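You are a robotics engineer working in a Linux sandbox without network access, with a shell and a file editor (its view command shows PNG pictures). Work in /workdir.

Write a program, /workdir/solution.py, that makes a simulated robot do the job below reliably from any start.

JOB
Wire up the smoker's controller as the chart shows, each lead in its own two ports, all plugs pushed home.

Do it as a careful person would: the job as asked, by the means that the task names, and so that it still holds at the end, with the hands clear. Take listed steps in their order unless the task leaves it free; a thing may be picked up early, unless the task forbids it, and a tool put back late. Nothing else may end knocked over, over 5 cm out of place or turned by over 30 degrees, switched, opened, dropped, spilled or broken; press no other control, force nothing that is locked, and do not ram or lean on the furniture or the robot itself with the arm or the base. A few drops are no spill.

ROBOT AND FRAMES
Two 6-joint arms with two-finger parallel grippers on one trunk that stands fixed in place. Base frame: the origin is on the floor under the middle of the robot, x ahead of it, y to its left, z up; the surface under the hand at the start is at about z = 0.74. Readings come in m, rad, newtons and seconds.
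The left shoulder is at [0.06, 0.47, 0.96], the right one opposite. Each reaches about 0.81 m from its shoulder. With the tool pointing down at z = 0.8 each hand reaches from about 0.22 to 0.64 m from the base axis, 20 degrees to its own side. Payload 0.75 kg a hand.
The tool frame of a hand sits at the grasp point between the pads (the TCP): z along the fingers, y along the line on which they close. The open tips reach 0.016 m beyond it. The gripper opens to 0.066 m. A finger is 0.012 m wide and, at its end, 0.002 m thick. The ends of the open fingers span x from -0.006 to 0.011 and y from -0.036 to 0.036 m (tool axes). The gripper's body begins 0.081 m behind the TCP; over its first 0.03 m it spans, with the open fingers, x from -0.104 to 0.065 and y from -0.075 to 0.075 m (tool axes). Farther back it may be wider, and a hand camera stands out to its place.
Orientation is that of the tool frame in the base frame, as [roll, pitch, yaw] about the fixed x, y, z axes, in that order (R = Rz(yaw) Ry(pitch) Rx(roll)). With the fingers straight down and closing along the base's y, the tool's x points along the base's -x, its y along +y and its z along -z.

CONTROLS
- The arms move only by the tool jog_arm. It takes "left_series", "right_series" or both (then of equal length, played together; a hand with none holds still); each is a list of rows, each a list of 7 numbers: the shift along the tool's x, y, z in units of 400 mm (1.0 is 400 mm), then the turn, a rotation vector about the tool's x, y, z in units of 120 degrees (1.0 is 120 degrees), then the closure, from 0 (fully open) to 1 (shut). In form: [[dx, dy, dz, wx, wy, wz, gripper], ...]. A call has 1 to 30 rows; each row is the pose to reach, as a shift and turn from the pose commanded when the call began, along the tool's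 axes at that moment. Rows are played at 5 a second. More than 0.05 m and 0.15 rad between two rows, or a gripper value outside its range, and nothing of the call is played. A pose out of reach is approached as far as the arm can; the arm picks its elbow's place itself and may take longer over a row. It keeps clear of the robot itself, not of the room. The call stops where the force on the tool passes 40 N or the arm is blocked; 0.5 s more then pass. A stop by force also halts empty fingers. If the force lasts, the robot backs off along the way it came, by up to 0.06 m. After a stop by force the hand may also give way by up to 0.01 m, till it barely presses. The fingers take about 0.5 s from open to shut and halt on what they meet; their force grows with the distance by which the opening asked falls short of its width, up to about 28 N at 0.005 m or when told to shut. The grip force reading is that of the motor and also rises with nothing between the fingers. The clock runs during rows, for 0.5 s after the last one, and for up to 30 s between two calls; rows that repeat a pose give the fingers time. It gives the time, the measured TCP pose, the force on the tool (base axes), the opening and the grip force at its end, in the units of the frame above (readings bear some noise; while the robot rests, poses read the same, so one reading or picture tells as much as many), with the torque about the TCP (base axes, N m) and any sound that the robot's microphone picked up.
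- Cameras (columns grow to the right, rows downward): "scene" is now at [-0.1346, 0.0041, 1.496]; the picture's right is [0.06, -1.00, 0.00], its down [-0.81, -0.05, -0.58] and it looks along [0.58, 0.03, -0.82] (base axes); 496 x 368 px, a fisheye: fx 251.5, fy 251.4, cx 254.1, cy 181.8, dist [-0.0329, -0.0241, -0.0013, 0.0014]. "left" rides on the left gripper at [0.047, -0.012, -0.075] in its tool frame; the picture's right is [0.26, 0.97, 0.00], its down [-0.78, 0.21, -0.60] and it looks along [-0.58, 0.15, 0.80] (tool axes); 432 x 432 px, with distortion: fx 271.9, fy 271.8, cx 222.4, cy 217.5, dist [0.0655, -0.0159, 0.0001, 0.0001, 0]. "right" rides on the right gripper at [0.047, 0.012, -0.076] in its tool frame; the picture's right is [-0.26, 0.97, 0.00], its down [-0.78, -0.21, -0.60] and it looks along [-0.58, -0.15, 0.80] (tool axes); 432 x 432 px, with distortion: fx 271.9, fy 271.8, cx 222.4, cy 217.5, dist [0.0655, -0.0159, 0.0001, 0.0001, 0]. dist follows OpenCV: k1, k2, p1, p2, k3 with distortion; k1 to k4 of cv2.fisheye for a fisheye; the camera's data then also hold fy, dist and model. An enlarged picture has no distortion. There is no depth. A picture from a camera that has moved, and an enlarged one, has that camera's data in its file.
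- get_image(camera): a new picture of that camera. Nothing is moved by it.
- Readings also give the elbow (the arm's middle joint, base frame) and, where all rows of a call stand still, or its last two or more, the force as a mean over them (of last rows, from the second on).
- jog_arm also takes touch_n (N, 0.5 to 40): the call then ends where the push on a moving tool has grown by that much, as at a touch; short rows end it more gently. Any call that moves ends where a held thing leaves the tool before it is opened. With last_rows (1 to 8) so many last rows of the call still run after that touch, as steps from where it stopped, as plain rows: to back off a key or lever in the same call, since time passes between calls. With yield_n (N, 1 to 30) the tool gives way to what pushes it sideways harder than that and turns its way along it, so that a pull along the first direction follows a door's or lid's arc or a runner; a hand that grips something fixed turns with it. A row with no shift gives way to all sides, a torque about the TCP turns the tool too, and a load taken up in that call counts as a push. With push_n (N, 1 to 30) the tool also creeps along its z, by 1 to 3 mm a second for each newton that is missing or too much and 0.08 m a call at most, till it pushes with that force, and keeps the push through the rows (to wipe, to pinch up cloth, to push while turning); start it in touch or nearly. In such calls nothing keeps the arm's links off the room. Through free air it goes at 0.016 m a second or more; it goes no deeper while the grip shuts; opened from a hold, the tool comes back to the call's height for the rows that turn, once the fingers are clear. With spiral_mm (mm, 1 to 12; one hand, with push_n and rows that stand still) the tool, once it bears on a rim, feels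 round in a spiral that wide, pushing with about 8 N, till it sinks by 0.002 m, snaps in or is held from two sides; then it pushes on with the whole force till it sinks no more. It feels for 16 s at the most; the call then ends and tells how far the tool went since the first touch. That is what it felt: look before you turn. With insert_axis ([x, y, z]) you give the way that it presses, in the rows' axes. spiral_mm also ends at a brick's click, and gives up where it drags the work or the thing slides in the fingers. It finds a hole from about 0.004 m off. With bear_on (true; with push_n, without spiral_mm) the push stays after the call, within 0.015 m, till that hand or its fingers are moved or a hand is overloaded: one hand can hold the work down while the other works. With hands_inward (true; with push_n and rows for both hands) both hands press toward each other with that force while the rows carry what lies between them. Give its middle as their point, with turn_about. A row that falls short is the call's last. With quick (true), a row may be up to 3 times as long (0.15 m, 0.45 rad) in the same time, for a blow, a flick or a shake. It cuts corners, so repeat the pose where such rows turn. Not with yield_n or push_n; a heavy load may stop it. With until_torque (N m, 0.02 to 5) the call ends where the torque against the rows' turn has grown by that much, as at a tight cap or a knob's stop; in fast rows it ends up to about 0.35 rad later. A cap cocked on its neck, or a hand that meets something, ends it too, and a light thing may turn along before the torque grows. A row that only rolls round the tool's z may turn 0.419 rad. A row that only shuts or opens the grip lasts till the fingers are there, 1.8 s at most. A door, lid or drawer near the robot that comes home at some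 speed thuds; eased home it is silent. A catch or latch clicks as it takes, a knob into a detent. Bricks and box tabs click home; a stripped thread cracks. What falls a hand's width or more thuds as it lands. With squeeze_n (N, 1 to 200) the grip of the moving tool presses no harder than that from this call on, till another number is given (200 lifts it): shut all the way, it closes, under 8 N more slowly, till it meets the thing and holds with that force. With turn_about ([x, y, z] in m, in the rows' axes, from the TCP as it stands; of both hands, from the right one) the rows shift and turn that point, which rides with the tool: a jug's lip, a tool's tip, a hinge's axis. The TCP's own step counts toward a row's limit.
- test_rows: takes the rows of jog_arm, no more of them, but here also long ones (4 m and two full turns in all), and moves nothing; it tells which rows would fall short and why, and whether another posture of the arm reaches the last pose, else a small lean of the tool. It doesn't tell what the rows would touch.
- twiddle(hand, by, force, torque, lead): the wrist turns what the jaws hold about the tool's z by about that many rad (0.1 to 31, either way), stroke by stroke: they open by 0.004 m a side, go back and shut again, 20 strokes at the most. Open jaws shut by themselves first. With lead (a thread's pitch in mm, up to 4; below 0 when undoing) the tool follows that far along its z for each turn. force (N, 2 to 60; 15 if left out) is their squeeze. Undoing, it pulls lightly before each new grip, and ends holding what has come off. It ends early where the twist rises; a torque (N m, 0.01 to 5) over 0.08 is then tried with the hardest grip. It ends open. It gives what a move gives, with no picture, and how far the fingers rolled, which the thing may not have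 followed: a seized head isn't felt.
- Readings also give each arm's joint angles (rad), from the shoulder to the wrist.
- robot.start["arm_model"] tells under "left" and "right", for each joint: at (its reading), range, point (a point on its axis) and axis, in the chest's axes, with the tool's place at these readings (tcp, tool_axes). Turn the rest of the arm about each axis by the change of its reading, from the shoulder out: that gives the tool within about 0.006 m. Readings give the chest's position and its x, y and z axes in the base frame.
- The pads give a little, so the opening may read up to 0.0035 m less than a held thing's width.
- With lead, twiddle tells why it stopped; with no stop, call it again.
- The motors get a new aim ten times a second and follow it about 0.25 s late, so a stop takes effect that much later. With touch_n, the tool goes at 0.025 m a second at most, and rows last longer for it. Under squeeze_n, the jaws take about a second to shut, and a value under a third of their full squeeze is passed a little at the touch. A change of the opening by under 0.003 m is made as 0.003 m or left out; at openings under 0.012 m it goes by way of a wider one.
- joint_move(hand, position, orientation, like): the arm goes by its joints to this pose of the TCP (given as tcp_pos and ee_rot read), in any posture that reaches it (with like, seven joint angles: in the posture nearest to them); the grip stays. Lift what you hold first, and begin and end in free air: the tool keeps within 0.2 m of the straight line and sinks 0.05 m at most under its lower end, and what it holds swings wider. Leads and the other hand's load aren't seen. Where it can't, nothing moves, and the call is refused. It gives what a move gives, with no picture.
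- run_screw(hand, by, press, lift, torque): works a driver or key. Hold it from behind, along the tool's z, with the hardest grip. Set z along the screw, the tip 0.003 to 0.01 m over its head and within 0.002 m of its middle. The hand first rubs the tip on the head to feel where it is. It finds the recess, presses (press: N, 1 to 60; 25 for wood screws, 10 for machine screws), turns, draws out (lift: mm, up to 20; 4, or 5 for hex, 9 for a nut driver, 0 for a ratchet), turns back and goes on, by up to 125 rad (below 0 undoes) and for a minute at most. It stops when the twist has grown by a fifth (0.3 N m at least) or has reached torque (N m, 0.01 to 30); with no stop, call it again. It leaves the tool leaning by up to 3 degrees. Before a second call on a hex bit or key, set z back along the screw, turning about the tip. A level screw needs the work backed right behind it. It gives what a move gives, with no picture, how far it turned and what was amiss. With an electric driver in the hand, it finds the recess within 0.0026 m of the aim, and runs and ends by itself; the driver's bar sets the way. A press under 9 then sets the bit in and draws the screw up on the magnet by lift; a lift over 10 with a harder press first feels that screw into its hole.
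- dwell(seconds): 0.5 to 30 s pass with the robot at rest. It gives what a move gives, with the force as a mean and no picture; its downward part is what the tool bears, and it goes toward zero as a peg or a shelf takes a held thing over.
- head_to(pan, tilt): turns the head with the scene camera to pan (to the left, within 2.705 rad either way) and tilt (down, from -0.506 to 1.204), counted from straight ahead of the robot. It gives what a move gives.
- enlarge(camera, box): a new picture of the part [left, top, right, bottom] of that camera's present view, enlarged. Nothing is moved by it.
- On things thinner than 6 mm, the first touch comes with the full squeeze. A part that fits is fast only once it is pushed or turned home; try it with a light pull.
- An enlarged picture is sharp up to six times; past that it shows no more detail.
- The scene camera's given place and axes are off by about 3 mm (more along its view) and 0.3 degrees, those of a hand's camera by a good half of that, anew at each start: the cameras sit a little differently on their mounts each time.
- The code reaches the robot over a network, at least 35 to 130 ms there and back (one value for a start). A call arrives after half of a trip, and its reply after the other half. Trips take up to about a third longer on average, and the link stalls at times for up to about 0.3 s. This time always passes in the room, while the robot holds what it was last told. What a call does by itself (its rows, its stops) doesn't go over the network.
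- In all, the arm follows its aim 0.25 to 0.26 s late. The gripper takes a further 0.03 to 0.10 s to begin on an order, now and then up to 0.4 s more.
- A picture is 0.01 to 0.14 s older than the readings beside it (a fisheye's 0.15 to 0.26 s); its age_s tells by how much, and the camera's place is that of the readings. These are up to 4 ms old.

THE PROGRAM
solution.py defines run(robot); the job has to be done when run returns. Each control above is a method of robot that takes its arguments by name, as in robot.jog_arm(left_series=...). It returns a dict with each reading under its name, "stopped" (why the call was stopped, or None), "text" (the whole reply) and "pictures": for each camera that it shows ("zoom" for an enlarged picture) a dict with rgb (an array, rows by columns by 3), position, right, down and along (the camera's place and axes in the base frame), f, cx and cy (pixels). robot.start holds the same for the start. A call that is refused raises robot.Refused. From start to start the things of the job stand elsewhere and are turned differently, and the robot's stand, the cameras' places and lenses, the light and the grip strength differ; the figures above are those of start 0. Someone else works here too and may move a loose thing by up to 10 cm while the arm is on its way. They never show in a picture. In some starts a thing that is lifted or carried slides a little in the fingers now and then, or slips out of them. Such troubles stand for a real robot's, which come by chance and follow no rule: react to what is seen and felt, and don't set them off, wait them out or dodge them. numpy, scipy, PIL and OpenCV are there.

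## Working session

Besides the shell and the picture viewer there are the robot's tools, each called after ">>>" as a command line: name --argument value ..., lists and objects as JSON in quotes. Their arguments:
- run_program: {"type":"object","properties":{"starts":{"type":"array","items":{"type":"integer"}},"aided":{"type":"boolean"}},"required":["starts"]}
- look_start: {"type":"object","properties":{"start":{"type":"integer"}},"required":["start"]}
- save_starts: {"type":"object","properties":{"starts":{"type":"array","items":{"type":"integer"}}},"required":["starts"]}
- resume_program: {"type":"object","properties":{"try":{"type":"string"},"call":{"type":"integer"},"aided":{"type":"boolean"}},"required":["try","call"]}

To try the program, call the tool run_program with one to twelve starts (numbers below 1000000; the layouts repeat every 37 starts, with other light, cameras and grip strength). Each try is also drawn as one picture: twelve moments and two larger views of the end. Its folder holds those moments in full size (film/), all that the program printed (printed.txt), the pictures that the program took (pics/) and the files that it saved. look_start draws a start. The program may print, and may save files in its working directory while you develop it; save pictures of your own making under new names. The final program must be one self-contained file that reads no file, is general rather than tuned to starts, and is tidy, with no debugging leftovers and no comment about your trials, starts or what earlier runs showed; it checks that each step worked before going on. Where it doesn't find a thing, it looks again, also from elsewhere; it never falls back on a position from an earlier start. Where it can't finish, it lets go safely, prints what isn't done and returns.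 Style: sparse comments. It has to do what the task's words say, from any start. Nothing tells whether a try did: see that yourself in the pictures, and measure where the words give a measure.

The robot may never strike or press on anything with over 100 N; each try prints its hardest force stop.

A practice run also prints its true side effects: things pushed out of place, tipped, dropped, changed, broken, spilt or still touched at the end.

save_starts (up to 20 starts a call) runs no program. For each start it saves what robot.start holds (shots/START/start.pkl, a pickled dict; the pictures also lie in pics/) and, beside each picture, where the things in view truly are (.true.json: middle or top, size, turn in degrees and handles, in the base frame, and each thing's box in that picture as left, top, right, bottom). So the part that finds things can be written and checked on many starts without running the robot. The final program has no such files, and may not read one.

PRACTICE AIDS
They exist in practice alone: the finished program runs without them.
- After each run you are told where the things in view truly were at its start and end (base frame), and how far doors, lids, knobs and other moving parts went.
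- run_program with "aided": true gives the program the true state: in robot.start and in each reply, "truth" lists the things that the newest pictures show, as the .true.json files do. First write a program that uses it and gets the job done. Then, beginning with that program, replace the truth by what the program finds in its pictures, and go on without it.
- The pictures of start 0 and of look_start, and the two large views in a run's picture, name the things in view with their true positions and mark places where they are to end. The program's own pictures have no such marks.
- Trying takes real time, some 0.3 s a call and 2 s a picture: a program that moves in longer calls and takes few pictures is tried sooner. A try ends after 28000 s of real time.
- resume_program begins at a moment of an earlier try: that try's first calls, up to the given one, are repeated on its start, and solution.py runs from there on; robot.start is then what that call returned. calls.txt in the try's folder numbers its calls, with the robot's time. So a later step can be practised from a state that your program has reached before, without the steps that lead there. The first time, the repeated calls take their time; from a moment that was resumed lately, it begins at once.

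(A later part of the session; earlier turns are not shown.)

```bash
cd /workdir; cat src/09_job.py | head -450
```

```text
# The job

VIEWS = ((15, 38, True, 0.22), (55, 30, True, 0.2), (-15, 35, True, 0.21), (-40, 8, False, 0.2),
         (-30, 28, False, 0.19), (10, 15, False, 0.19), (-85, 35, True, 0.205))
AHEAD = 0.028  # a plug waits this far in front of its port
APPROACHES = (0.018, 0.0, -0.014)  # and comes down this far in front of it, in turn
TRAILING = ((0.26, 0.345), (0.22, 0.285), (0.09, 0.225), (0, 0.135))  # way back and height of a plug whose lead is laid behind it
RINGS = np.array([[0.00364, 0.0026], [0.00355, 0.002554]])  # radii of wide and narrow ports, on a box and on the controller
GIVE = -0.0005  # how far below the lid a pin that rests on it is read to be
TOUCH = 9.5  # the upward force that tells of the fingertips on the table
ENTERED, HOME = 0.0062, 0.0009  # the gap under a plug whose pin is in, and under one that is home


class Job:
    def __init__(self, robot):
        self.robot, self.mishaps = robot, (Trouble, robot.Refused, ValueError, cv2.error)
        self.arms = {hand: Arm(robot, hand) for hand in SIDE}
        self.board = self.room = self.wiring = None
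        self.loose, self.strands, self.covered, self.urgency = {}, {}, {}, {}
        self.failures, self.shifts, self.raked, self.sought, self.trail, self.sighted = [], [], [], [], [], {}
        self.doubted, self.seatings, self.heights = set(), [0] * len(PORTS), {}

    def park(self, arm):
        goal = arm.solve(placed(leaning(0, 0, False), np.zeros(3), [0.3, 0.54 * SIDE[arm.hand], 1.04]))
        if np.abs(goal - arm.q).max() > 0.1:
            self.room.travel(arm, goal) if self.room else arm.follow([goal])

    def scene(self, pts=None, pad=0):
        if pts is None:
            view = self.wide = View(self.robot.get_image(camera='scene')['pictures']['scene'])
            self.white = white_point(view.rgb)
        else:
            view = View(self.robot.enlarge(camera='scene', box=self.wide.box(pts, pad))['pictures']['zoom'])
        view.white = self.white
        if self.board:
            view.T = view.given @ self.board.camera_error
        return view

    def turn_head(self, pan, tilt):
        self.robot.head_to(pan=pan, tilt=tilt)
        self.robot.dwell(seconds=0.5)
        return self.scene()

    def find_board(self):
        for arm in self.arms.values():
            self.park(arm)
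        for pan, tilt in ((0, 0.85), (0.15, 0.75), (-0.15, 0.95), (0, 0.65)):
            fit, T = spot_board(self.turn_head(pan, tilt))
            if fit > 0.5:
                try:
                    self.board = Board(T, [self.scene(apply(T, [0.03, y, BOX_TOP]), 44) for y in (0.235, 0, -0.235)])
                except Trouble:
                    continue
                self.wide.T = self.wide.given @ self.board.camera_error
                self.room = Room(self.board)
                return
        raise Trouble('the board was not found')

    def read_wiring(self):
        for pan, tilt in ((0, 0.85), (0, 0.5), (-0.4, 0.65), (0.4, 0.65)):
            self.turn_head(pan, tilt)
            for y in (0, -0.25, 0.25):
                wide = self.scene(apply(self.board.T, [[0.25, y - 0.33, 0.87], [0.25, y + 0.33, 0.87]]))
                rows = stripes(wide, self.board)
                if len(rows) >= 3:
                    ends = np.array([uv for _, uv in rows])
                    ends += (ends[:, 1:] - ends[:, :1]) * [[-0.25], [0.75]]
                    self.wiring = read_chart(self.scene(wide.eye + wide.rays(ends), 8), self.board)
                if self.wiring:
                    for box, port in self.wiring.values():
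                        self.board.pins[port] = self.board.pins[box]
                    return self.turn_head(0, 0.85)
        raise Trouble('the chart could not be read')

    def viewpoint(self, arm, azimuth, tilt, camera_up, distance):
        side = SIDE[arm.hand]
        eye = inv(arm.T) @ arm.camera(arm.q)
        point = apply(eye, unit(arm.lens.sights(arm.lens.size * [0.52, 0.3])) * distance)
        for y in np.arange(0.1, 0.3, 0.02):
            target = apply(self.board.T, [0.02, y * side, BOX_TOP])
            T = placed(leaning(rad(azimuth) * side, rad(tilt), camera_up), point, target)
            q = arm.solve(T, 0.15)
            if q is not None and q[2] > 0.6 and min(self.room.clearance(arm.hand, T, SPAN)) > (0.03 if arm.sightings else 0.05):
                return q
        return None

    def calibrate(self, arm):
        for spec in VIEWS:
            q = self.viewpoint(arm, *spec)
            if q is None:
                continue
            self.room.travel(arm, q, 0.03 if len(arm.sightings) > 1 else 0.05)
            arm.play([], hold=1)
            view = arm.look()
            if len(arm.sightings) < 2:
                rough_place(view, self.board)
            covariance = locate(view, self.board, (0.02, 0.08), (0.016, 0.006, 0.002), 0.7)
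            if covariance is not None:
                arm.learn(view, covariance)
        if len(arm.sightings) < 4:
            raise Trouble(f'the {arm.hand} camera does not find the board')
        say(arm.hand, len(arm.sightings), np.round(np.degrees(arm.fix[:6]), 2), np.round(arm.fix[6:] * 1000, 1))
        self.park(arm)

    def rested(self, view, plug):
        """Raise a plug along the line of sight to whatever it lies on."""
        known = self.sighted.get(plug.colour)
        if known and norm(view.behind(known.centre, LYING) - plug.centre) < 0.012 and known.axis @ plug.axis > 0.8:
            return known
        for block in [UNIT, *BOXES, BASE]:
            centre = view.behind(plug.centre, block[4] + RADIUS)
            if within(self.board.local(centre), block):
                return Plug(plug.colour, centre, plug.axis, plug.fit - 0.1)
        if within(self.board.local(plug.centre - plug.axis * BODY / 2), BASE):
            return Plug(plug.colour, view.behind(plug.centre, LYING + 0.008), plug.axis - UP * 0.4, plug.fit - 0.1)
        return plug

    def overview(self):
        front, middle = self.board.T[:2, 3]
        return [self.scene([front - 0.09, middle + y, LYING] + STAR * [0.18, 0.21, 0], 2) for y in (0.4, 0, -0.4)]

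    def survey(self, views):
        """Find the loose plugs and the cables on the table."""
        cells = grid(0.17, self.board.T[0, 3] + 0.13, -0.85, 0.85, 0.001, LYING)
        local = self.board.local(cells)
        img = mosaic(views, cells)[0] / views[0].white
        img[within(local, (0.075, 1, -0.39, 0.39)) | ~within(local, TABLETOP)] = 0
        masks = {colour: lead_mask(img, colour) for colour in COLOURS}
        for colour, mask in masks.items():
            standing = [views[0].behind(self.board.ports[i] + UP * BODY / 2, LYING) for i in self.wiring[colour] if i in self.room.seated]
            self.loose[colour] = [self.rested(views[0], p) for p in spot_plugs(mask, cells, colour)
                                  if all(norm(p.centre - s) > 0.025 for s in standing)][:3]
            self.strands[colour] = views[0].behind(cells[(mask > 0.5) & ~within(local, (-0.03, 1, -0.36, 0.36))][::3], CABLE)
            self.covered[colour] = crossings_under(masks, colour)
        say('survey', *[f'{c[:3]}{self.covered[c]}:' + ','.join(f'{p.centre[0]:.3f}/{p.centre[1]:.3f}/{np.degrees(bearing(p.axis)):.0f}/{p.fit:.2f}' for p in self.loose[c]) for c in COLOURS if self.loose[c]])

    def brink(self, pts):
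        """How far points lie from the table's front edge."""
        return self.board.local(pts)[..., 0] - TABLETOP[0]

    def search(self, colours):
        """Look over the table with the hands' cameras till a move with one of these leads is found."""
        for arm in self.arms.values():
            arm.fingers(SPAN)
            for x, y in product((-0.2, -0.05), (0.55, 0.3, 0.05)):
                point = apply(arm.mount, [0, 0, 0.3])
                target = [self.board.T[0, 3] + x, y * SIDE[arm.hand], TABLE]
                poses = [arm.solve(placed(leaning(rad(azimuth) * SIDE[arm.hand], rad(tilt), False), point, target), 0.1)
                         for tilt in (-30, -15, 0) for azimuth in (0, -40, 40)]
                if free := [q for q in poses if q is not None and self.room.margins(arm, q, SPAN).min() > 0.04]:
                    self.room.travel(arm, free[0])
                    known = dict(self.strands)
                    self.survey([arm.look()])
                    self.strands = {colour: np.vstack([pts, self.strands[colour]]) for colour, pts in known.items()}
                    self.loose = {colour: self.loose[colour] for colour in colours}
                    if move := self.choose(False):
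                        self.park(arm)
                        return move
            self.park(arm)
        return None

    def sight(self, arm, plug, spread):
        """The plug as the hand's camera sees it, if it still is within the spread of where it was."""
        view = arm.look(plug.centre + spread * STAR, 6)
        found, pin = [], self.board.pins[self.wiring[plug.colour][0]]
        for z in np.unique(np.maximum(plug.centre[2] + np.array([-0.02, 0, 0.02, 0.04]), min(plug.centre[2], LYING))):
            middle = view.behind(plug.centre, z)
            cells = grid(-spread, spread, -spread, spread, 0.001, 0) + middle
            img = view.sample(cells, blur(view.rgb, 0.0004 * view.f / norm(middle - view.eye)))[0] / view.white
            found += spot_plugs(lead_mask(img, plug.colour), cells, plug.colour)
        fits = [] if plug.fit < 1 else [fit_plug(view, plug, lambda p: resting(p, pin))]
        if found:
            guess = max(found, key=lambda p: p.fit - 3 * norm((p.centre - plug.centre)[:2]) + 0.1 * p.axis @ plug.axis)
            propped = Plug(plug.colour, view.behind(guess.centre, guess.centre[2] + 0.006), guess.axis - UP * 0.4)
            fits += [fit_plug(view, start, lambda p: resting(p, pin)) for start in (guess, propped)]
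        seen = max(fits, key=lambda p: p.fit - 0.08 * abs(p.axis[2]) + 0.1 * p.axis @ plug.axis, default=None)
        if seen is None or seen.fit < 0.4:
            raise Trouble(f'the {plug.colour} plug is not in plain view where it was')
        say(' sight', len(found), seen.fit, seen.centre, seen.axis)
        return Plug(plug.colour, seen.centre, seen.axis, 1.0)

    def in_hand(self, arm, held):
        """The held plug, in tool axes, as the hand's camera sees it now."""
        if arm.width < 0.004:
            raise Trouble(f'the {held.colour} plug has slipped out')
        view = arm.look(held.moved(arm.T).rims(), 26)
        tool = arm.tool(view.q)

        def fitted(centre, axis):
            def pinched(p):
                p = p.moved(inv(tool))
                return np.r_[(p.centre - held.centre) / 0.006, (p.axis - axis) / [0.2, 0.05, 0.2]]

            return fit_plug(view, Plug(held.colour, centre, axis).moved(tool), pinched, among_leads=among_leads).moved(inv(tool))

        def likely(p):
            return p.fit - 0.6 * norm(p.axis - held.axis) - 12 * norm(p.centre - held.centre)

        for among_leads in (False, True):
            fits = []
            for slide, turn in ((0, 0), (0.005, 0), (-0.005, 0), (0, 0.3), (0, -0.3), (0.01, 0), (-0.01, 0)):
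                fits.append(fitted(held.centre + held.axis * slide, ry(turn) @ held.axis))
                if fits[-1].fit > 0.55 and norm(fits[-1].centre - held.centre - held.axis * slide) < 0.002:
                    break
            seen = max(fits, key=likely)
            # a lean toward the camera has nearly the outline of the same lean away from it
            line = unit((seen.centre - apply(inv(tool), view.eye)) * [1, 0, 1])
            seen = max(seen, fitted(seen.centre, seen.axis - 2 * line * (seen.axis @ line)), key=likely)
            if seen.fit > 0.5 or norm(seen.centre - held.centre) < 0.002:
                break
        say(' in hand', len(fits), seen.fit, seen.centre * 1000, np.degrees(np.arcsin(seen.axis[1:])), arm.width)
        if seen.fit < 0.25:
            raise Trouble(f'the {held.colour} plug is not seen in the fingers')
        return seen

    def carry(self, arm, path, step=0.03):
        self.trail += [arm.q] + list(path[:-1])
        arm.follow(path, step)

    def grasp(self, grip):
        arm, plug, planner = grip.arm, grip.plug, Planner(self)
        self.room.travel(arm, arm.reach(lifted(grip_pose(plug, grip.tilt, grip.yaw, grip.flip, grip.roll), 0.08)))
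        arm.fingers(0.04)
        for spread, height in ((0.06, 0.03), (0.036, 0.011), (0.03, 0)):
            self.sighted.pop(plug.colour, None)
            plug = self.sighted[plug.colour] = self.sight(arm, plug, spread)
            if height > 0.02:
                planned, grip = grip, planner.grip(arm, plug, grip.tilt, grip.flip, spare=0.001, rolls=side_leans(grip.tilt))
                if grip.cost > planned.cost + 4:
                    raise Trouble(f'the {plug.colour} plug lies otherwise than it seemed')
                arm.closure = 1 - grip.opening / SPAN
            goal = grip_pose(plug, grip.tilt, grip.yaw, grip.flip, grip.roll)
            if planner.crowding(arm, lifted(goal, 0.002), grip.opening - 0.003, -0.002) >= NEVER:
                raise Trouble(f'the {plug.colour} plug has moved')
            if not height:
                arm.settle(lifted(goal, 0.01), 0.002, 2)
            arm.line(lifted(goal, height), 0.02 if height else 0.005)
        if arm.borne < TOUCH:
            arm.settle(goal, 0.0015, 1)
        if arm.borne > TOUCH:
            arm.line(shifted(arm.T, UP * 0.0012), free=False)
        say(' down', np.degrees([grip.tilt, grip.yaw, grip.roll]), grip.opening, twist(goal, arm.T)[:3] * 1000, arm.reply[arm.hand + '_force'])
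        del self.sighted[plug.colour]
        self.pinch(arm, plug.colour, grip.opening)
        self.carry(arm, arm.slide([np.clip(self.board.T[0, 3] - 0.15 - plug.centre[0], -0.015, 0.015), 0, 0.05]), 0.02)
        return self.in_hand(arm, gripped(plug.colour, grip.tilt, grip.flip))

    def pinch(self, arm, colour, opening):
        arm.fingers(0, 4)
        if not 0.0115 < arm.width < 0.0149:
            arm.fingers(opening)
            raise Trouble(f'the fingers did not shut on the {colour} plug alone')

    def rake(self, grip):
        arm, tip, way = grip.arm, grip.plug.centre, grip.plug.axis
        T = rake_pose(tip, way, grip.yaw)
        self.raked.append(tip)
        self.room.travel(arm, arm.reach(shifted(T, -T[:3, 2] * 0.08)))
        arm.fingers(0)
        arm.settle(shifted(T, -T[:3, 2] * 0.02))
        arm.line(T, 0.005, free=False)
        say(' rake', np.degrees(grip.yaw), twist(T, arm.T)[:3] * 1000, arm.reply[arm.hand + '_force'])
        arm.line(shifted(T, way * RAKE), 0.008, free=False)
        say(' raked', twist(T, arm.T)[:3] * 1000, arm.reply[arm.hand + '_force'])

    def unplug(self, grip):
        """Take a seated plug and draw it out."""
        arm, azimuth, held = grip.arm, grip.yaw, gripped(grip.plug.colour, grip.tilt)
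        port = int(norm(self.board.ports - grip.plug.face, axis=1).argmin())
        plug, T = grip.plug, upright(held, azimuth, grip.plug.face)
        self.room.travel(arm, arm.reach(shifted(T, -T[:3, 2] * 0.06)), 0.012)
        arm.fingers(RELEASE + 0.004)
        for back in (0.035, 0.018, 0):
            plug = self.standing(arm, plug, grip.plug.face - UP * 0.001)
            goal = shifted(upright(held, azimuth, plug.face), -T[:3, 2] * back)
            arm.line(goal, 0.01)
        arm.settle(goal, 0.0015, 1)
        self.pinch(arm, plug.colour, RELEASE)
        self.doubted.add(port)
        start = arm.T
        for force in (8, 11, 14, 17, 20, 24):
            with suppress(Trouble):  # the jerk as it comes out may end the call
                arm.press(shifted(start, UP * (max(arm.T[2, 3] - start[2, 3], 0) + 0.002)), held.centre, UP * force)
            say(' pull', force, twist(start, arm.T)[:3] * 1000, arm.reply[arm.hand + '_force'], arm.width, arm.heard)
            if 'pop' in arm.heard or arm.T[2, 3] > start[2, 3] + 0.009:
                break
        else:
            arm.relax()
            raise Trouble(f'the {plug.colour} plug does not come out')
        arm.relax()
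        arm.line(shifted(start, UP * 0.03), 0.008, free=False)
        del self.room.seated[port]
        self.doubted.discard(port)
        arm.line(shifted(start, [-AHEAD, 0, 0.042]))
        self.trail = [arm.slide([-0.05, 0, -0.035])[-1], arm.slide([-0.05, 0, 0])[-1]]
        return self.in_hand(arm, held)

    def standing(self, arm, plug, mouth):
        """A seated plug as the hand's camera sees it; its mirror image in the lid is ruled out by the mouth's height."""
        view = arm.look(plug.rims(), 30)

        def erect(p):
            return np.r_[(p.centre - plug.centre) / 0.008, p.axis[:2] / 0.03, max(mouth[2] - 0.0007 - p.face[2], 0) / 0.0001]

        middle, aside = mouth + UP * BODY / 2, view.T[:3, 0] * 0.005
        starts = [plug.centre, middle, middle + UP * 0.004, middle + UP * 0.009, middle + aside, middle - aside]
        seen = max((fit_plug(view, Plug(plug.colour, start, -UP), erect) for start in starts), key=lambda p: p.fit)
        say(' stands', seen.fit, (seen.face - mouth) * 1000)
        if seen.fit < 0.3 or norm((seen.face - mouth)[:2]) > 0.01:
            raise Trouble(f'the {plug.colour} plug is not seen in its port')
        return seen

    def hover(self, arm, held, port, azimuth):
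        """The joints that hold the plug in front of its port, at the azimuth that suits the actual grip."""
        planner = Planner(self)
        cost, azimuth = min((planner.stance(arm, held, port, az) + 6 * (az - azimuth) ** 2, az) for az in rad(np.arange(-60, 61, 5)))
        if cost >= NEVER or held.axis[2] < 0.35 and port >= 6:  # the camera would see the dark lid edge-on
            raise Trouble(f'the {held.colour} plug sits badly in the fingers')
        return arm.reach(upright(held, azimuth, self.board.ports[port] + [-AHEAD, 0, 0.042])), azimuth

    def hoist(self, arm, held):
        """Where to raise a plug so that its lead leaves the table."""
        plug = held.moved(arm.T)
        top, front = plug.centre - plug.axis * 0.05, self.board.T[0, 3]
        return np.array([max(np.clip(top[0], front - 0.17, front - 0.12), 0.3), top[1], TABLE + 0.34])

    def lay_over(self, arm, held, port, azimuth, lay):
        """Lift the lead clear, then lower it so that its free plug comes to lie out from the port."""
        goal, azimuth = self.hover(arm, held, port, azimuth)
        base, out = self.board.ports[port] * [1, 1, 0] + UP * TABLE, heading(lay)
        closing = upright(held, azimuth, np.zeros(3))[:3, 1]
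        side = np.sign(closing @ out)

        def raised(toward, lean, swing, reach):
            return arm.solve(dangling(held, azimuth, swing, toward, lean, (base + out * reach) * [1, 1, 0] + UP * ALOFT))

        def hangs_free(path):
            down = np.array([-arm.tool(q)[2, :3] for q in path])
            behind, aside = down @ np.cross(held.axis, [0, -1, 0]), down[:, 1] * side
            return not np.any((behind > 0.12) & (aside < 0.3 * behind))

        for reach, swing, via, lean in product((0.17, 0.15, 0.13), SWINGS, (None, 45, 0), LEANS):
            high = first = raised(out, lean, swing, reach)
            if via is not None:
                first = raised(unit(heading(azimuth) + closing * side * np.tan(rad(via))), lean, swing, reach)
            if high is None or first is None:
                continue
            path = arm.sweep(arm.q, held.centre, [(self.hoist(arm, held), 0.5)], first)
            path += [] if via is None else arm.sweep(first, held.centre, [], high)
            descent = arm.sweep(high, held.centre, [(base + out * 0.9 * reach + UP * 0.24, 0.1), (base + out * 0.55 * reach + UP * 0.16, 0.7)], goal)
            if hangs_free(path + descent) and self.room.passable(arm, [arm.q] + path + descent, arm.width, 0.008):
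                say(' lay', via, round(np.degrees(lean)), round(np.degrees(swing)), reach, len(path), len(descent))
                self.carry(arm, path)
                self.carry(arm, descent, 0.018)
                return azimuth
        raise Trouble(f'no way was found to carry the {held.colour} lead')

    def in_front(self, point):
        return apply(self.board.T, np.minimum(self.board.local(point), [-0.1, 9, 9]))

    def bring_over(self, arm, held, port, azimuth):
        """Carry a plug whose other end is in, within the length of its lead."""
        goal, azimuth = self.hover(arm, held, port, azimuth)
        anchor = self.board.ports[sum(self.wiring[held.colour]) - port] + UP * BODY / 2
        longest = max(norm(held.moved(arm.tool(goal)).centre - anchor), 0.25)

        def tethered(point):
            return anchor + (point - anchor) * min(1, longest / norm(point - anchor))

        here = held.moved(arm.T).centre
        near = tethered(self.board.ports[port] + UP * 0.06 - heading(azimuth / 2) * 0.07)
        for height, share in ((0.13, 0.5), (0.16, 0.5), (0.13, 0.2), (0.16, 0.85), (0.2, 0.3), (0.2, 0.7)):
            turning = tethered(self.in_front((0.8 * here + 0.2 * near) * [1, 1, 0] + UP * (TABLE + height)))
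            path = arm.sweep(arm.q, held.centre, [(turning, share), (near, 1)], goal)
            if (max(norm(held.moved(arm.tool(q)).centre - anchor) for q in path) < max(longest, norm(here - anchor)) + 0.008
                    and self.room.passable(arm, [arm.q] + path, arm.width, 0.008)):
                say(' bring', height, share, len(path))
                self.carry(arm, path, 0.022)
                return azimuth
        raise Trouble(f'no way was found to carry the {held.colour} plug')

    def move_to(self, arm, held, T, routes):
        for route in routes:
            path = arm.sweep(arm.q, held.centre, route, arm.reach(shifted(T, UP * 0.04)))
            if self.room.passable(arm, [arm.q] + path, arm.width, 0.008):
                self.carry(arm, path, 0.022)
                return arm.line(shifted(T, UP * 0.001), 0.01)
        raise Trouble(f'no way was found to move the {held.colour} plug')

    def set_down(self, arm, held, flip):
        """Lay a plug where it can be taken well; a loose lead is lifted clear, and let go only well on the table."""
        cost, T = Planner(self).resting_place(arm, held, flip)
        if cost >= NEVER:
            raise Trouble(f'no place was found for the {held.colour} plug')
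        plug, here = held.moved(T), held.moved(arm.T).centre
        say(' set down', cost, plug.centre, plug.axis)
        if len(self.open_ports(held.colour)) == 1:
            middle = self.in_front((here + plug.centre) * [0.5, 0.5, 0] + UP * max(here[2], LYING + 0.05))
            self.move_to(arm, held, T, [[(middle + UP * lift, share)] for lift in (0, 0.04, 0.08) for share in (0.5, 0.1, 0.9)])
        else:
            descents = [[(plug.centre - plug.axis * back * scale + UP * height, 1) for back, height in TRAILING] for scale in (1, 0.7)]
            for _ in range(3):
                self.move_to(arm, held, T, [[(self.hoist(arm, held), 0.6), *descent] for descent in descents])
                self.trail = []
                self.survey(self.overview())
                say(' brink', np.sort(self.brink(self.strands[held.colour]))[SPECK:SPECK + 1])
                if np.sum(self.brink(self.strands[held.colour]) < 0.065) < SPECK:
                    break
        arm.fingers(0.03)
        self.shifts.append(plug)

    def see_mouth(self, arm, port, mouth, reach):
        """The port's place as this arm, in its present posture, has to aim at it, and the weight of that sighting."""
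        view = arm.look(mouth + (reach + 0.006) * STAR, 12)
        fit, seen = find_ring(view, mouth, RINGS[int(port >= 6), int(self.board.pins[port] > 0.012)], port >= 6, reach)
        say(' ring', fit, (seen - self.board.ports[port]) * 1000)
        return [(seen, fit ** 8)] if fit > 0.55 and norm(seen - mouth) < 1.5 * reach else []

    def push(self, arm, held, azimuth, mouth, forces):
        """Push ever harder while the pin sinks; tells whether the plug snapped home."""
        heard, spot, pin = '', mouth, self.board.pins[self.wiring[held.colour][0]]
        face = held.moved(arm.T).face - mouth
        for force in forces:
            arm.press(upright(held, azimuth, spot + UP * max(face[2] - 0.002, 0)), held.centre, -UP * force)
            heard += arm.heard
            before, face = face, held.moved(arm.T).face - mouth
            say('  push', force, face * 1000, arm.reply[arm.hand + '_force'], arm.heard)
            entering = face[2] < (pin - 0.001 if force < 8 else max(ENTERED, before[2] - 0.0012))
            if 'snap' in heard or not entering or face[2] < -0.003 or norm(face[:2]) > 0.004:
                break
            spot = mouth + face * [1, 1, 0]
        arm.relax()
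        return 'snap' in heard + arm.heard

    def enter(self, arm, held, port, azimuth):
        """Come in low, under other leads, and dab the pin on the likeliest spots till it goes in."""
        pin, mouth, seen, stalled = self.board.pins[port], self.board.ports[port], [], False

        def look(reach):
            seen.extend(self.see_mouth(arm, port, mouth, reach))
            return np.average([place for place, _ in seen[-3:]], 0, [weight for _, weight in seen[-3:]]) if seen else mouth

        def tip():
            plug = held.moved(arm.T)
            return plug.face + plug.axis * pin - mouth

        def entered():
            return tip()[2] < ENTERED - pin and norm(tip()[:2]) < 0.006
```

```bash
cd /workdir; sed -n 450,701p src/09_job.py
```

```text
        for aside in (0, 0.015, -0.015):
            if not seen:
                arm.settle(upright(held, azimuth, mouth + [-AHEAD, aside, 0.042]), 0.01, 1)
                mouth = look(0.012)
        ahead = APPROACHES[self.seatings[port] % len(APPROACHES)]
        arm.follow([arm.reach(upright(held, azimuth, mouth + [-ahead, 0, z])) for z in (0.042, pin + 0.007)], 0.02)
        spots = grid(-0.005, 0.005, -0.005, 0.005, 0.0005, 0)
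        untried, touches = np.ones(spots.shape[:2]), []
        for dab in range(14):
            # a lid that is met lower than it looked also lies farther along the line of sight
            likely = heading(azimuth) * np.clip(-1.3 * (np.median(touches or GIVE) - GIVE), -0.003, 0.003)
            aim = spots.reshape(-1, 3)[blur(untried / (1 + (norm(spots - likely, axis=2) / 0.0015) ** 2) ** 2, 2).argmax()]
            arm.settle(upright(held, azimuth, mouth + aim + UP * (pin + 0.007)), 0.003, 1)
            if dab % 2 == 0:
                mouth, held = look(0.008), self.in_hand(arm, held)
            above = upright(held, azimuth, mouth + aim + UP * (pin + 0.003))
            arm.line(above)
            if norm((tip() - aim)[:2]) > 0.0012:
                arm.line(above)
            arm.line(shifted(above, -UP * 0.006), 0.003, free=False)
            say(' dab', aim[:2] * 1000, tip() * 1000)
            if norm((tip() - aim)[:2]) < 0.0022 or tip()[2] < -0.003:
                if self.push(arm, held, azimuth, mouth + aim, (7, 11, 15)):
                    return held, mouth, True
                if entered():
                    held = self.in_hand(arm, held)
                if entered():
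                    spot = mouth + tip() * [0.5, 0.5, 0]
                    arm.line(upright(held, azimuth, spot + UP * (pin + tip()[2])), free=False)
                    snapped = self.push(arm, held, azimuth, spot, (12, 16, 20, 24))
                    held = held if snapped else self.in_hand(arm, held)
                    if snapped or entered() and (stalled or tip()[2] < 0.002 - pin):
                        return held, mouth, snapped
                    stalled = True
                elif tip()[2] > -0.0035:
                    touches.append(tip()[2])
            untried *= 1 - 0.8 * np.exp(-(norm((spots - 0.6 * tip() - 0.4 * aim)[..., :2], axis=2) / 0.0014) ** 4)
            arm.line(shifted(arm.T, UP * (0.006 - min(tip()[2], 0))), free=False)
        raise Trouble(f'the {held.colour} plug does not enter its port')

    def insert(self, arm, held, port, azimuth):
        held = self.in_hand(arm, held)
        goal, azimuth = self.hover(arm, held, port, azimuth)
        if np.abs(goal - arm.q).max() > 0.1:
            self.carry(arm, arm.sweep(arm.q, held.centre, [], goal), 0.015)
        self.trail.append(arm.q)
        held, mouth, snapped = self.enter(arm, held, port, azimuth)
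        self.trail, self.room.seated[port] = [], held.colour
        self.doubted.add(port)
        self.seatings[port] += 1
        self.heights.pop(port, None)
        plug = held.moved(arm.T)
        arm.fingers(RELEASE)
        plug = self.standing(arm, plug, mouth)
        if not snapped and plug.face[2] - mouth[2] > HOME:
            by_shoulder = Plug(held.colour, PINCH + held.axis * (BODY / 2 + 0.007), held.axis)
            arm.settle(upright(by_shoulder, azimuth, plug.face))
            arm.fingers(0, 4)
            snapped = self.push(arm, by_shoulder, azimuth, plug.face * [1, 1, 0] + UP * mouth[2], (11, 15, 19))
            arm.fingers(RELEASE)
            plug = self.standing(arm, plug, mouth)
        say(' seated', snapped, (plug.face - mouth) * 1000, plug.axis)
        if plug.face[2] - mouth[2] < HOME + 0.0007 * snapped:
            self.doubted.discard(port)

    def put_back(self, arm):
        """Lay whatever is still held where it came from, by the way it came."""
        trail, self.trail = self.trail, []
        if trail and arm.closure > 0.9 and arm.width > 0.004:
            arm.relax()
            arm.follow(arm.slide(UP * 0.025), 0.015, free=False)
            arm.follow(trail[np.abs(np.array(trail) - arm.q).sum(1).argmin()::-1], 0.022)

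    def withdraw(self, arm):
        """Let go and take the hand out of the way; where it catches on a lead, go back and leave another way."""
        with suppress(Trouble):
            self.put_back(arm)
        if arm.closure > 0.9:
            arm.fingers(RELEASE)
        start, back = arm.q, -arm.T[:3, 2]
        for attempt in (0, 2, 3, 4):
            try:
                if attempt:
                    arm.follow([start], 0.015, free=False)
                if arm.T[2, 3] < 0.9:
                    ways = [back * 0.11, back * 0.07, UP * 0.06, back * [0.09, 0.09, 0], back * 0.03]
                    paths = [arm.slide(way) for way in ways[attempt:] + ways[:attempt]]
                    free = [path for path in paths if self.room.passable(arm, [arm.q] + path, arm.width, 0.004)]
                    arm.follow(free[0] if free else arm.slide(UP * 0.06), 0.02)
                return self.park(arm)
            except Trouble as trouble:
                print(f'Leaving another way: {trouble}.')
        raise Trouble(f'the {arm.hand} hand does not get clear')

    def setbacks(self, arm, plug, tilt, yaw):
        """What doubt about this plug, and earlier failures with it, add to the cost of a grip."""
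        cost = 2 * ramp(plug.fit, 0.8, 0.55) if plug.fit else 0
        for grip in (move.grip for move in self.failures):
            if grip.plug.colour == plug.colour and norm(grip.plug.centre - plug.centre) < 0.012:
                cost += 1 + 2 * (grip.arm is arm and grip.tilt == tilt) + (grip.arm is arm and grip.yaw == yaw)
        return cost

    def refusals(self, arm, tilt, port):
        return sum(0.7 + 0.7 * (move.grip.tilt == tilt) for move in self.failures if move.grip.arm is arm and move.port == port)

    def rank(self):
        """How much harder each lead would get by waiting till all others are in."""
        for colour in self.wiring:
            costs = []
            for others in ({}, {i: c for c in self.wiring if c != colour for i in self.wiring[c]}):
                self.room.seated = others
                planner = Planner(self)
                costs.append(min(planner.fresh(arm, colour) for arm in self.arms.values()))
            self.urgency[colour] = min(costs[1] - costs[0], 8)
        self.room.seated = {}

    def open_ports(self, colour):
        return [i for i in self.wiring[colour] if i not in self.room.seated]

    def crossings(self, colour):
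        """How much this lead, once in, would lie in the way of ports that are still open."""
        low, high = sorted(PORTS[self.wiring[colour], 1])
        return sum(1 if i >= 6 else 0.3 for i, port in enumerate(PORTS) if low < port[1] < high and i not in self.room.seated)

    def choose(self, undo=True):
        planner, moves = Planner(self), []
        for port in self.doubted if undo else ():
            if self.seatings[port] < 6 and (move := Planner(self).retake(port, len(self.open_ports(self.room.seated[port])) == 1)):
                return move
        for colour, plugs in self.loose.items():
            ports = self.open_ports(colour)
            move = planner.next_step(plugs, ports) if ports else None
            if len(ports) == 1:
                if undo and price(move) > 12:
                    move = Planner(self).retake(sum(self.wiring[colour]) - ports[0], True) or move
                moves.append(move and move._replace(cost=move.cost - 9))
            elif move:
                extra = 2.5 * min(self.covered[colour], 2) + self.crossings(colour) - self.urgency[colour]
                moves.append(move._replace(cost=move.cost + extra))
        say('options', *[f'{m.grip.plug.colour[:3]}:{m.cost:.1f}' for m in moves if m])
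        return cheapest(moves)

    def next_move(self):
        """Leads that the head cannot see may lie at the table's edge, so they are sought before another is begun."""
        self.survey(self.overview())
        move = self.choose()
        unseen = [colour for colour, plugs in self.loose.items()
                  if self.open_ports(colour) and self.sought.count(colour) < 2 and all(plug.fit < 0.7 for plug in plugs)]
        if move and unseen and len(self.room.seated) % 2 == 0 and not self.doubted:
            self.sought += unseen
            say('seeking', *unseen)
            return self.search(unseen) or move
        return move or self.search(COLOURS) or Planner(self).rake()

    def perform(self, move):
        arm, seated = move.grip.arm, move.grip.plug.axis[2] < -0.99
        say('MOVE', self.robot.n, arm.hand, move.grip.plug.colour, move.grip.plug.centre[:2], 'port', move.port, np.degrees([move.grip.tilt, move.grip.yaw, move.azimuth or 0, (move.lay or np.pi) - np.pi]), move.grip.flip, 'UNPLUG' * int(seated) + 'ROLL' * bool(move.grip.roll))
        if not move.grip.opening:
            return self.rake(move.grip)
        held = self.unplug(move.grip) if seated else self.grasp(move.grip)
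        if move.port is None:
            self.set_down(arm, held, move.grip.flip)
        elif move.lay is not None:
            self.insert(arm, held, move.port, self.lay_over(arm, held, move.port, move.azimuth, move.lay))
        else:
            self.insert(arm, held, move.port, move.azimuth if seated else self.bring_over(arm, held, move.port, move.azimuth))

    def inspect(self):
        """Look whether the seated plugs still stand in their ports, and how deep; more strictly after a jerk."""
        upset = any(arm.upset for arm in self.arms.values())
        for arm in self.arms.values():
            arm.upset = False
        report = []  # dev
        for y in (0.235, 0, -0.235):
            ports = [i for i in self.room.seated if abs(PORTS[i, 1] - y) < 0.12]
            view = self.scene(apply(self.board.T, [0, y, BOX_TOP + 0.02]), 40) if ports else None
            for i in ports:
                colour, place = self.room.seated[i], self.board.ports[i] + UP * BODY / 2

                def in_port(p):
                    return np.r_[(p.centre - place) / [0.0001, 0.001, 0.01], p.axis[:2] / 0.02]

                fits = [fit_plug(view, Plug(colour, place + UP * z, -UP), in_port, (0.002, 0.001, 0.0005)) for z in (0, 0.004, 0.008)]
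                seen = next(p for p in fits if p.fit > max(other.fit for other in fits) - 0.06)
                report.append(f'{i}:{seen.fit:.2f}/{(seen.centre[2] - place[2]) * 1000:.1f}')  # dev
                shown = view.sample(place + grid(-0.004, 0.004, -0.004, 0.004, 0.001, 0), colour_map(view.rgb / view.white, colour))[0]
                if seen.fit < 0.3 and shown.mean() < 0.3:
                    print(f'The {colour} plug has come out of its port.')
                    del self.room.seated[i]
                    self.doubted.discard(i)
                elif seen.fit > 0.55:
                    height = seen.centre[2] - place[2]
                    before = self.heights.setdefault(i, [])
                    usual = max(np.median(before or 0.0005), -0.0004)
                    if height > usual + (0.0012 if upset else 0.002 if seen.fit > 0.65 else 0.003):
                        self.doubted.add(i)
                    before.append(height)
        say('inspect', *report)

    def wire(self):
        for _ in range(48):
            mark(self)
            self.inspect()
            if len(self.room.seated) == len(PORTS) and not self.doubted:
                return
            move = self.next_move()
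            if move is None:
                raise Trouble('no way was found to take what is left')
            try:
                self.perform(move)
            except self.mishaps as trouble:
                print(f'Trying again: {trouble}.')
                self.failures.append(move)
            self.withdraw(move.grip.arm)
        raise Trouble('too many tries failed')

    def prepare(self):
        self.find_board()
        self.read_wiring()
        for arm in self.arms.values():
            self.calibrate(arm)
        self.rank()
        say(self.board.T[:2, 3], self.wiring, self.board.pins[:6], np.array(list(self.urgency.values())))

    def let_go(self):
        for arm in self.arms.values():
            with suppress(*self.mishaps):
                if self.room:
                    self.withdraw(arm)
            with suppress(*self.mishaps):
                arm.fingers(max(arm.width, RELEASE))

    def report(self):
        if not self.wiring:
            return print('Not done: no lead is plugged in.')
        for colour, ports in self.wiring.items():
            for port in ports:
                if port not in self.room.seated or port in self.doubted:
                    print(f"Not done: the {colour} plug is not home in {'the controller' if port >= 6 else 'its box'}.")


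def run(robot):
    job = Job(robot)
    try:
        job.prepare()
        job.wire()
        print('All six leads are plugged in as the chart shows.')
    except job.mishaps as trouble:
        print(f'Stopping: {trouble}.')
        job.let_go()
        job.report()
```

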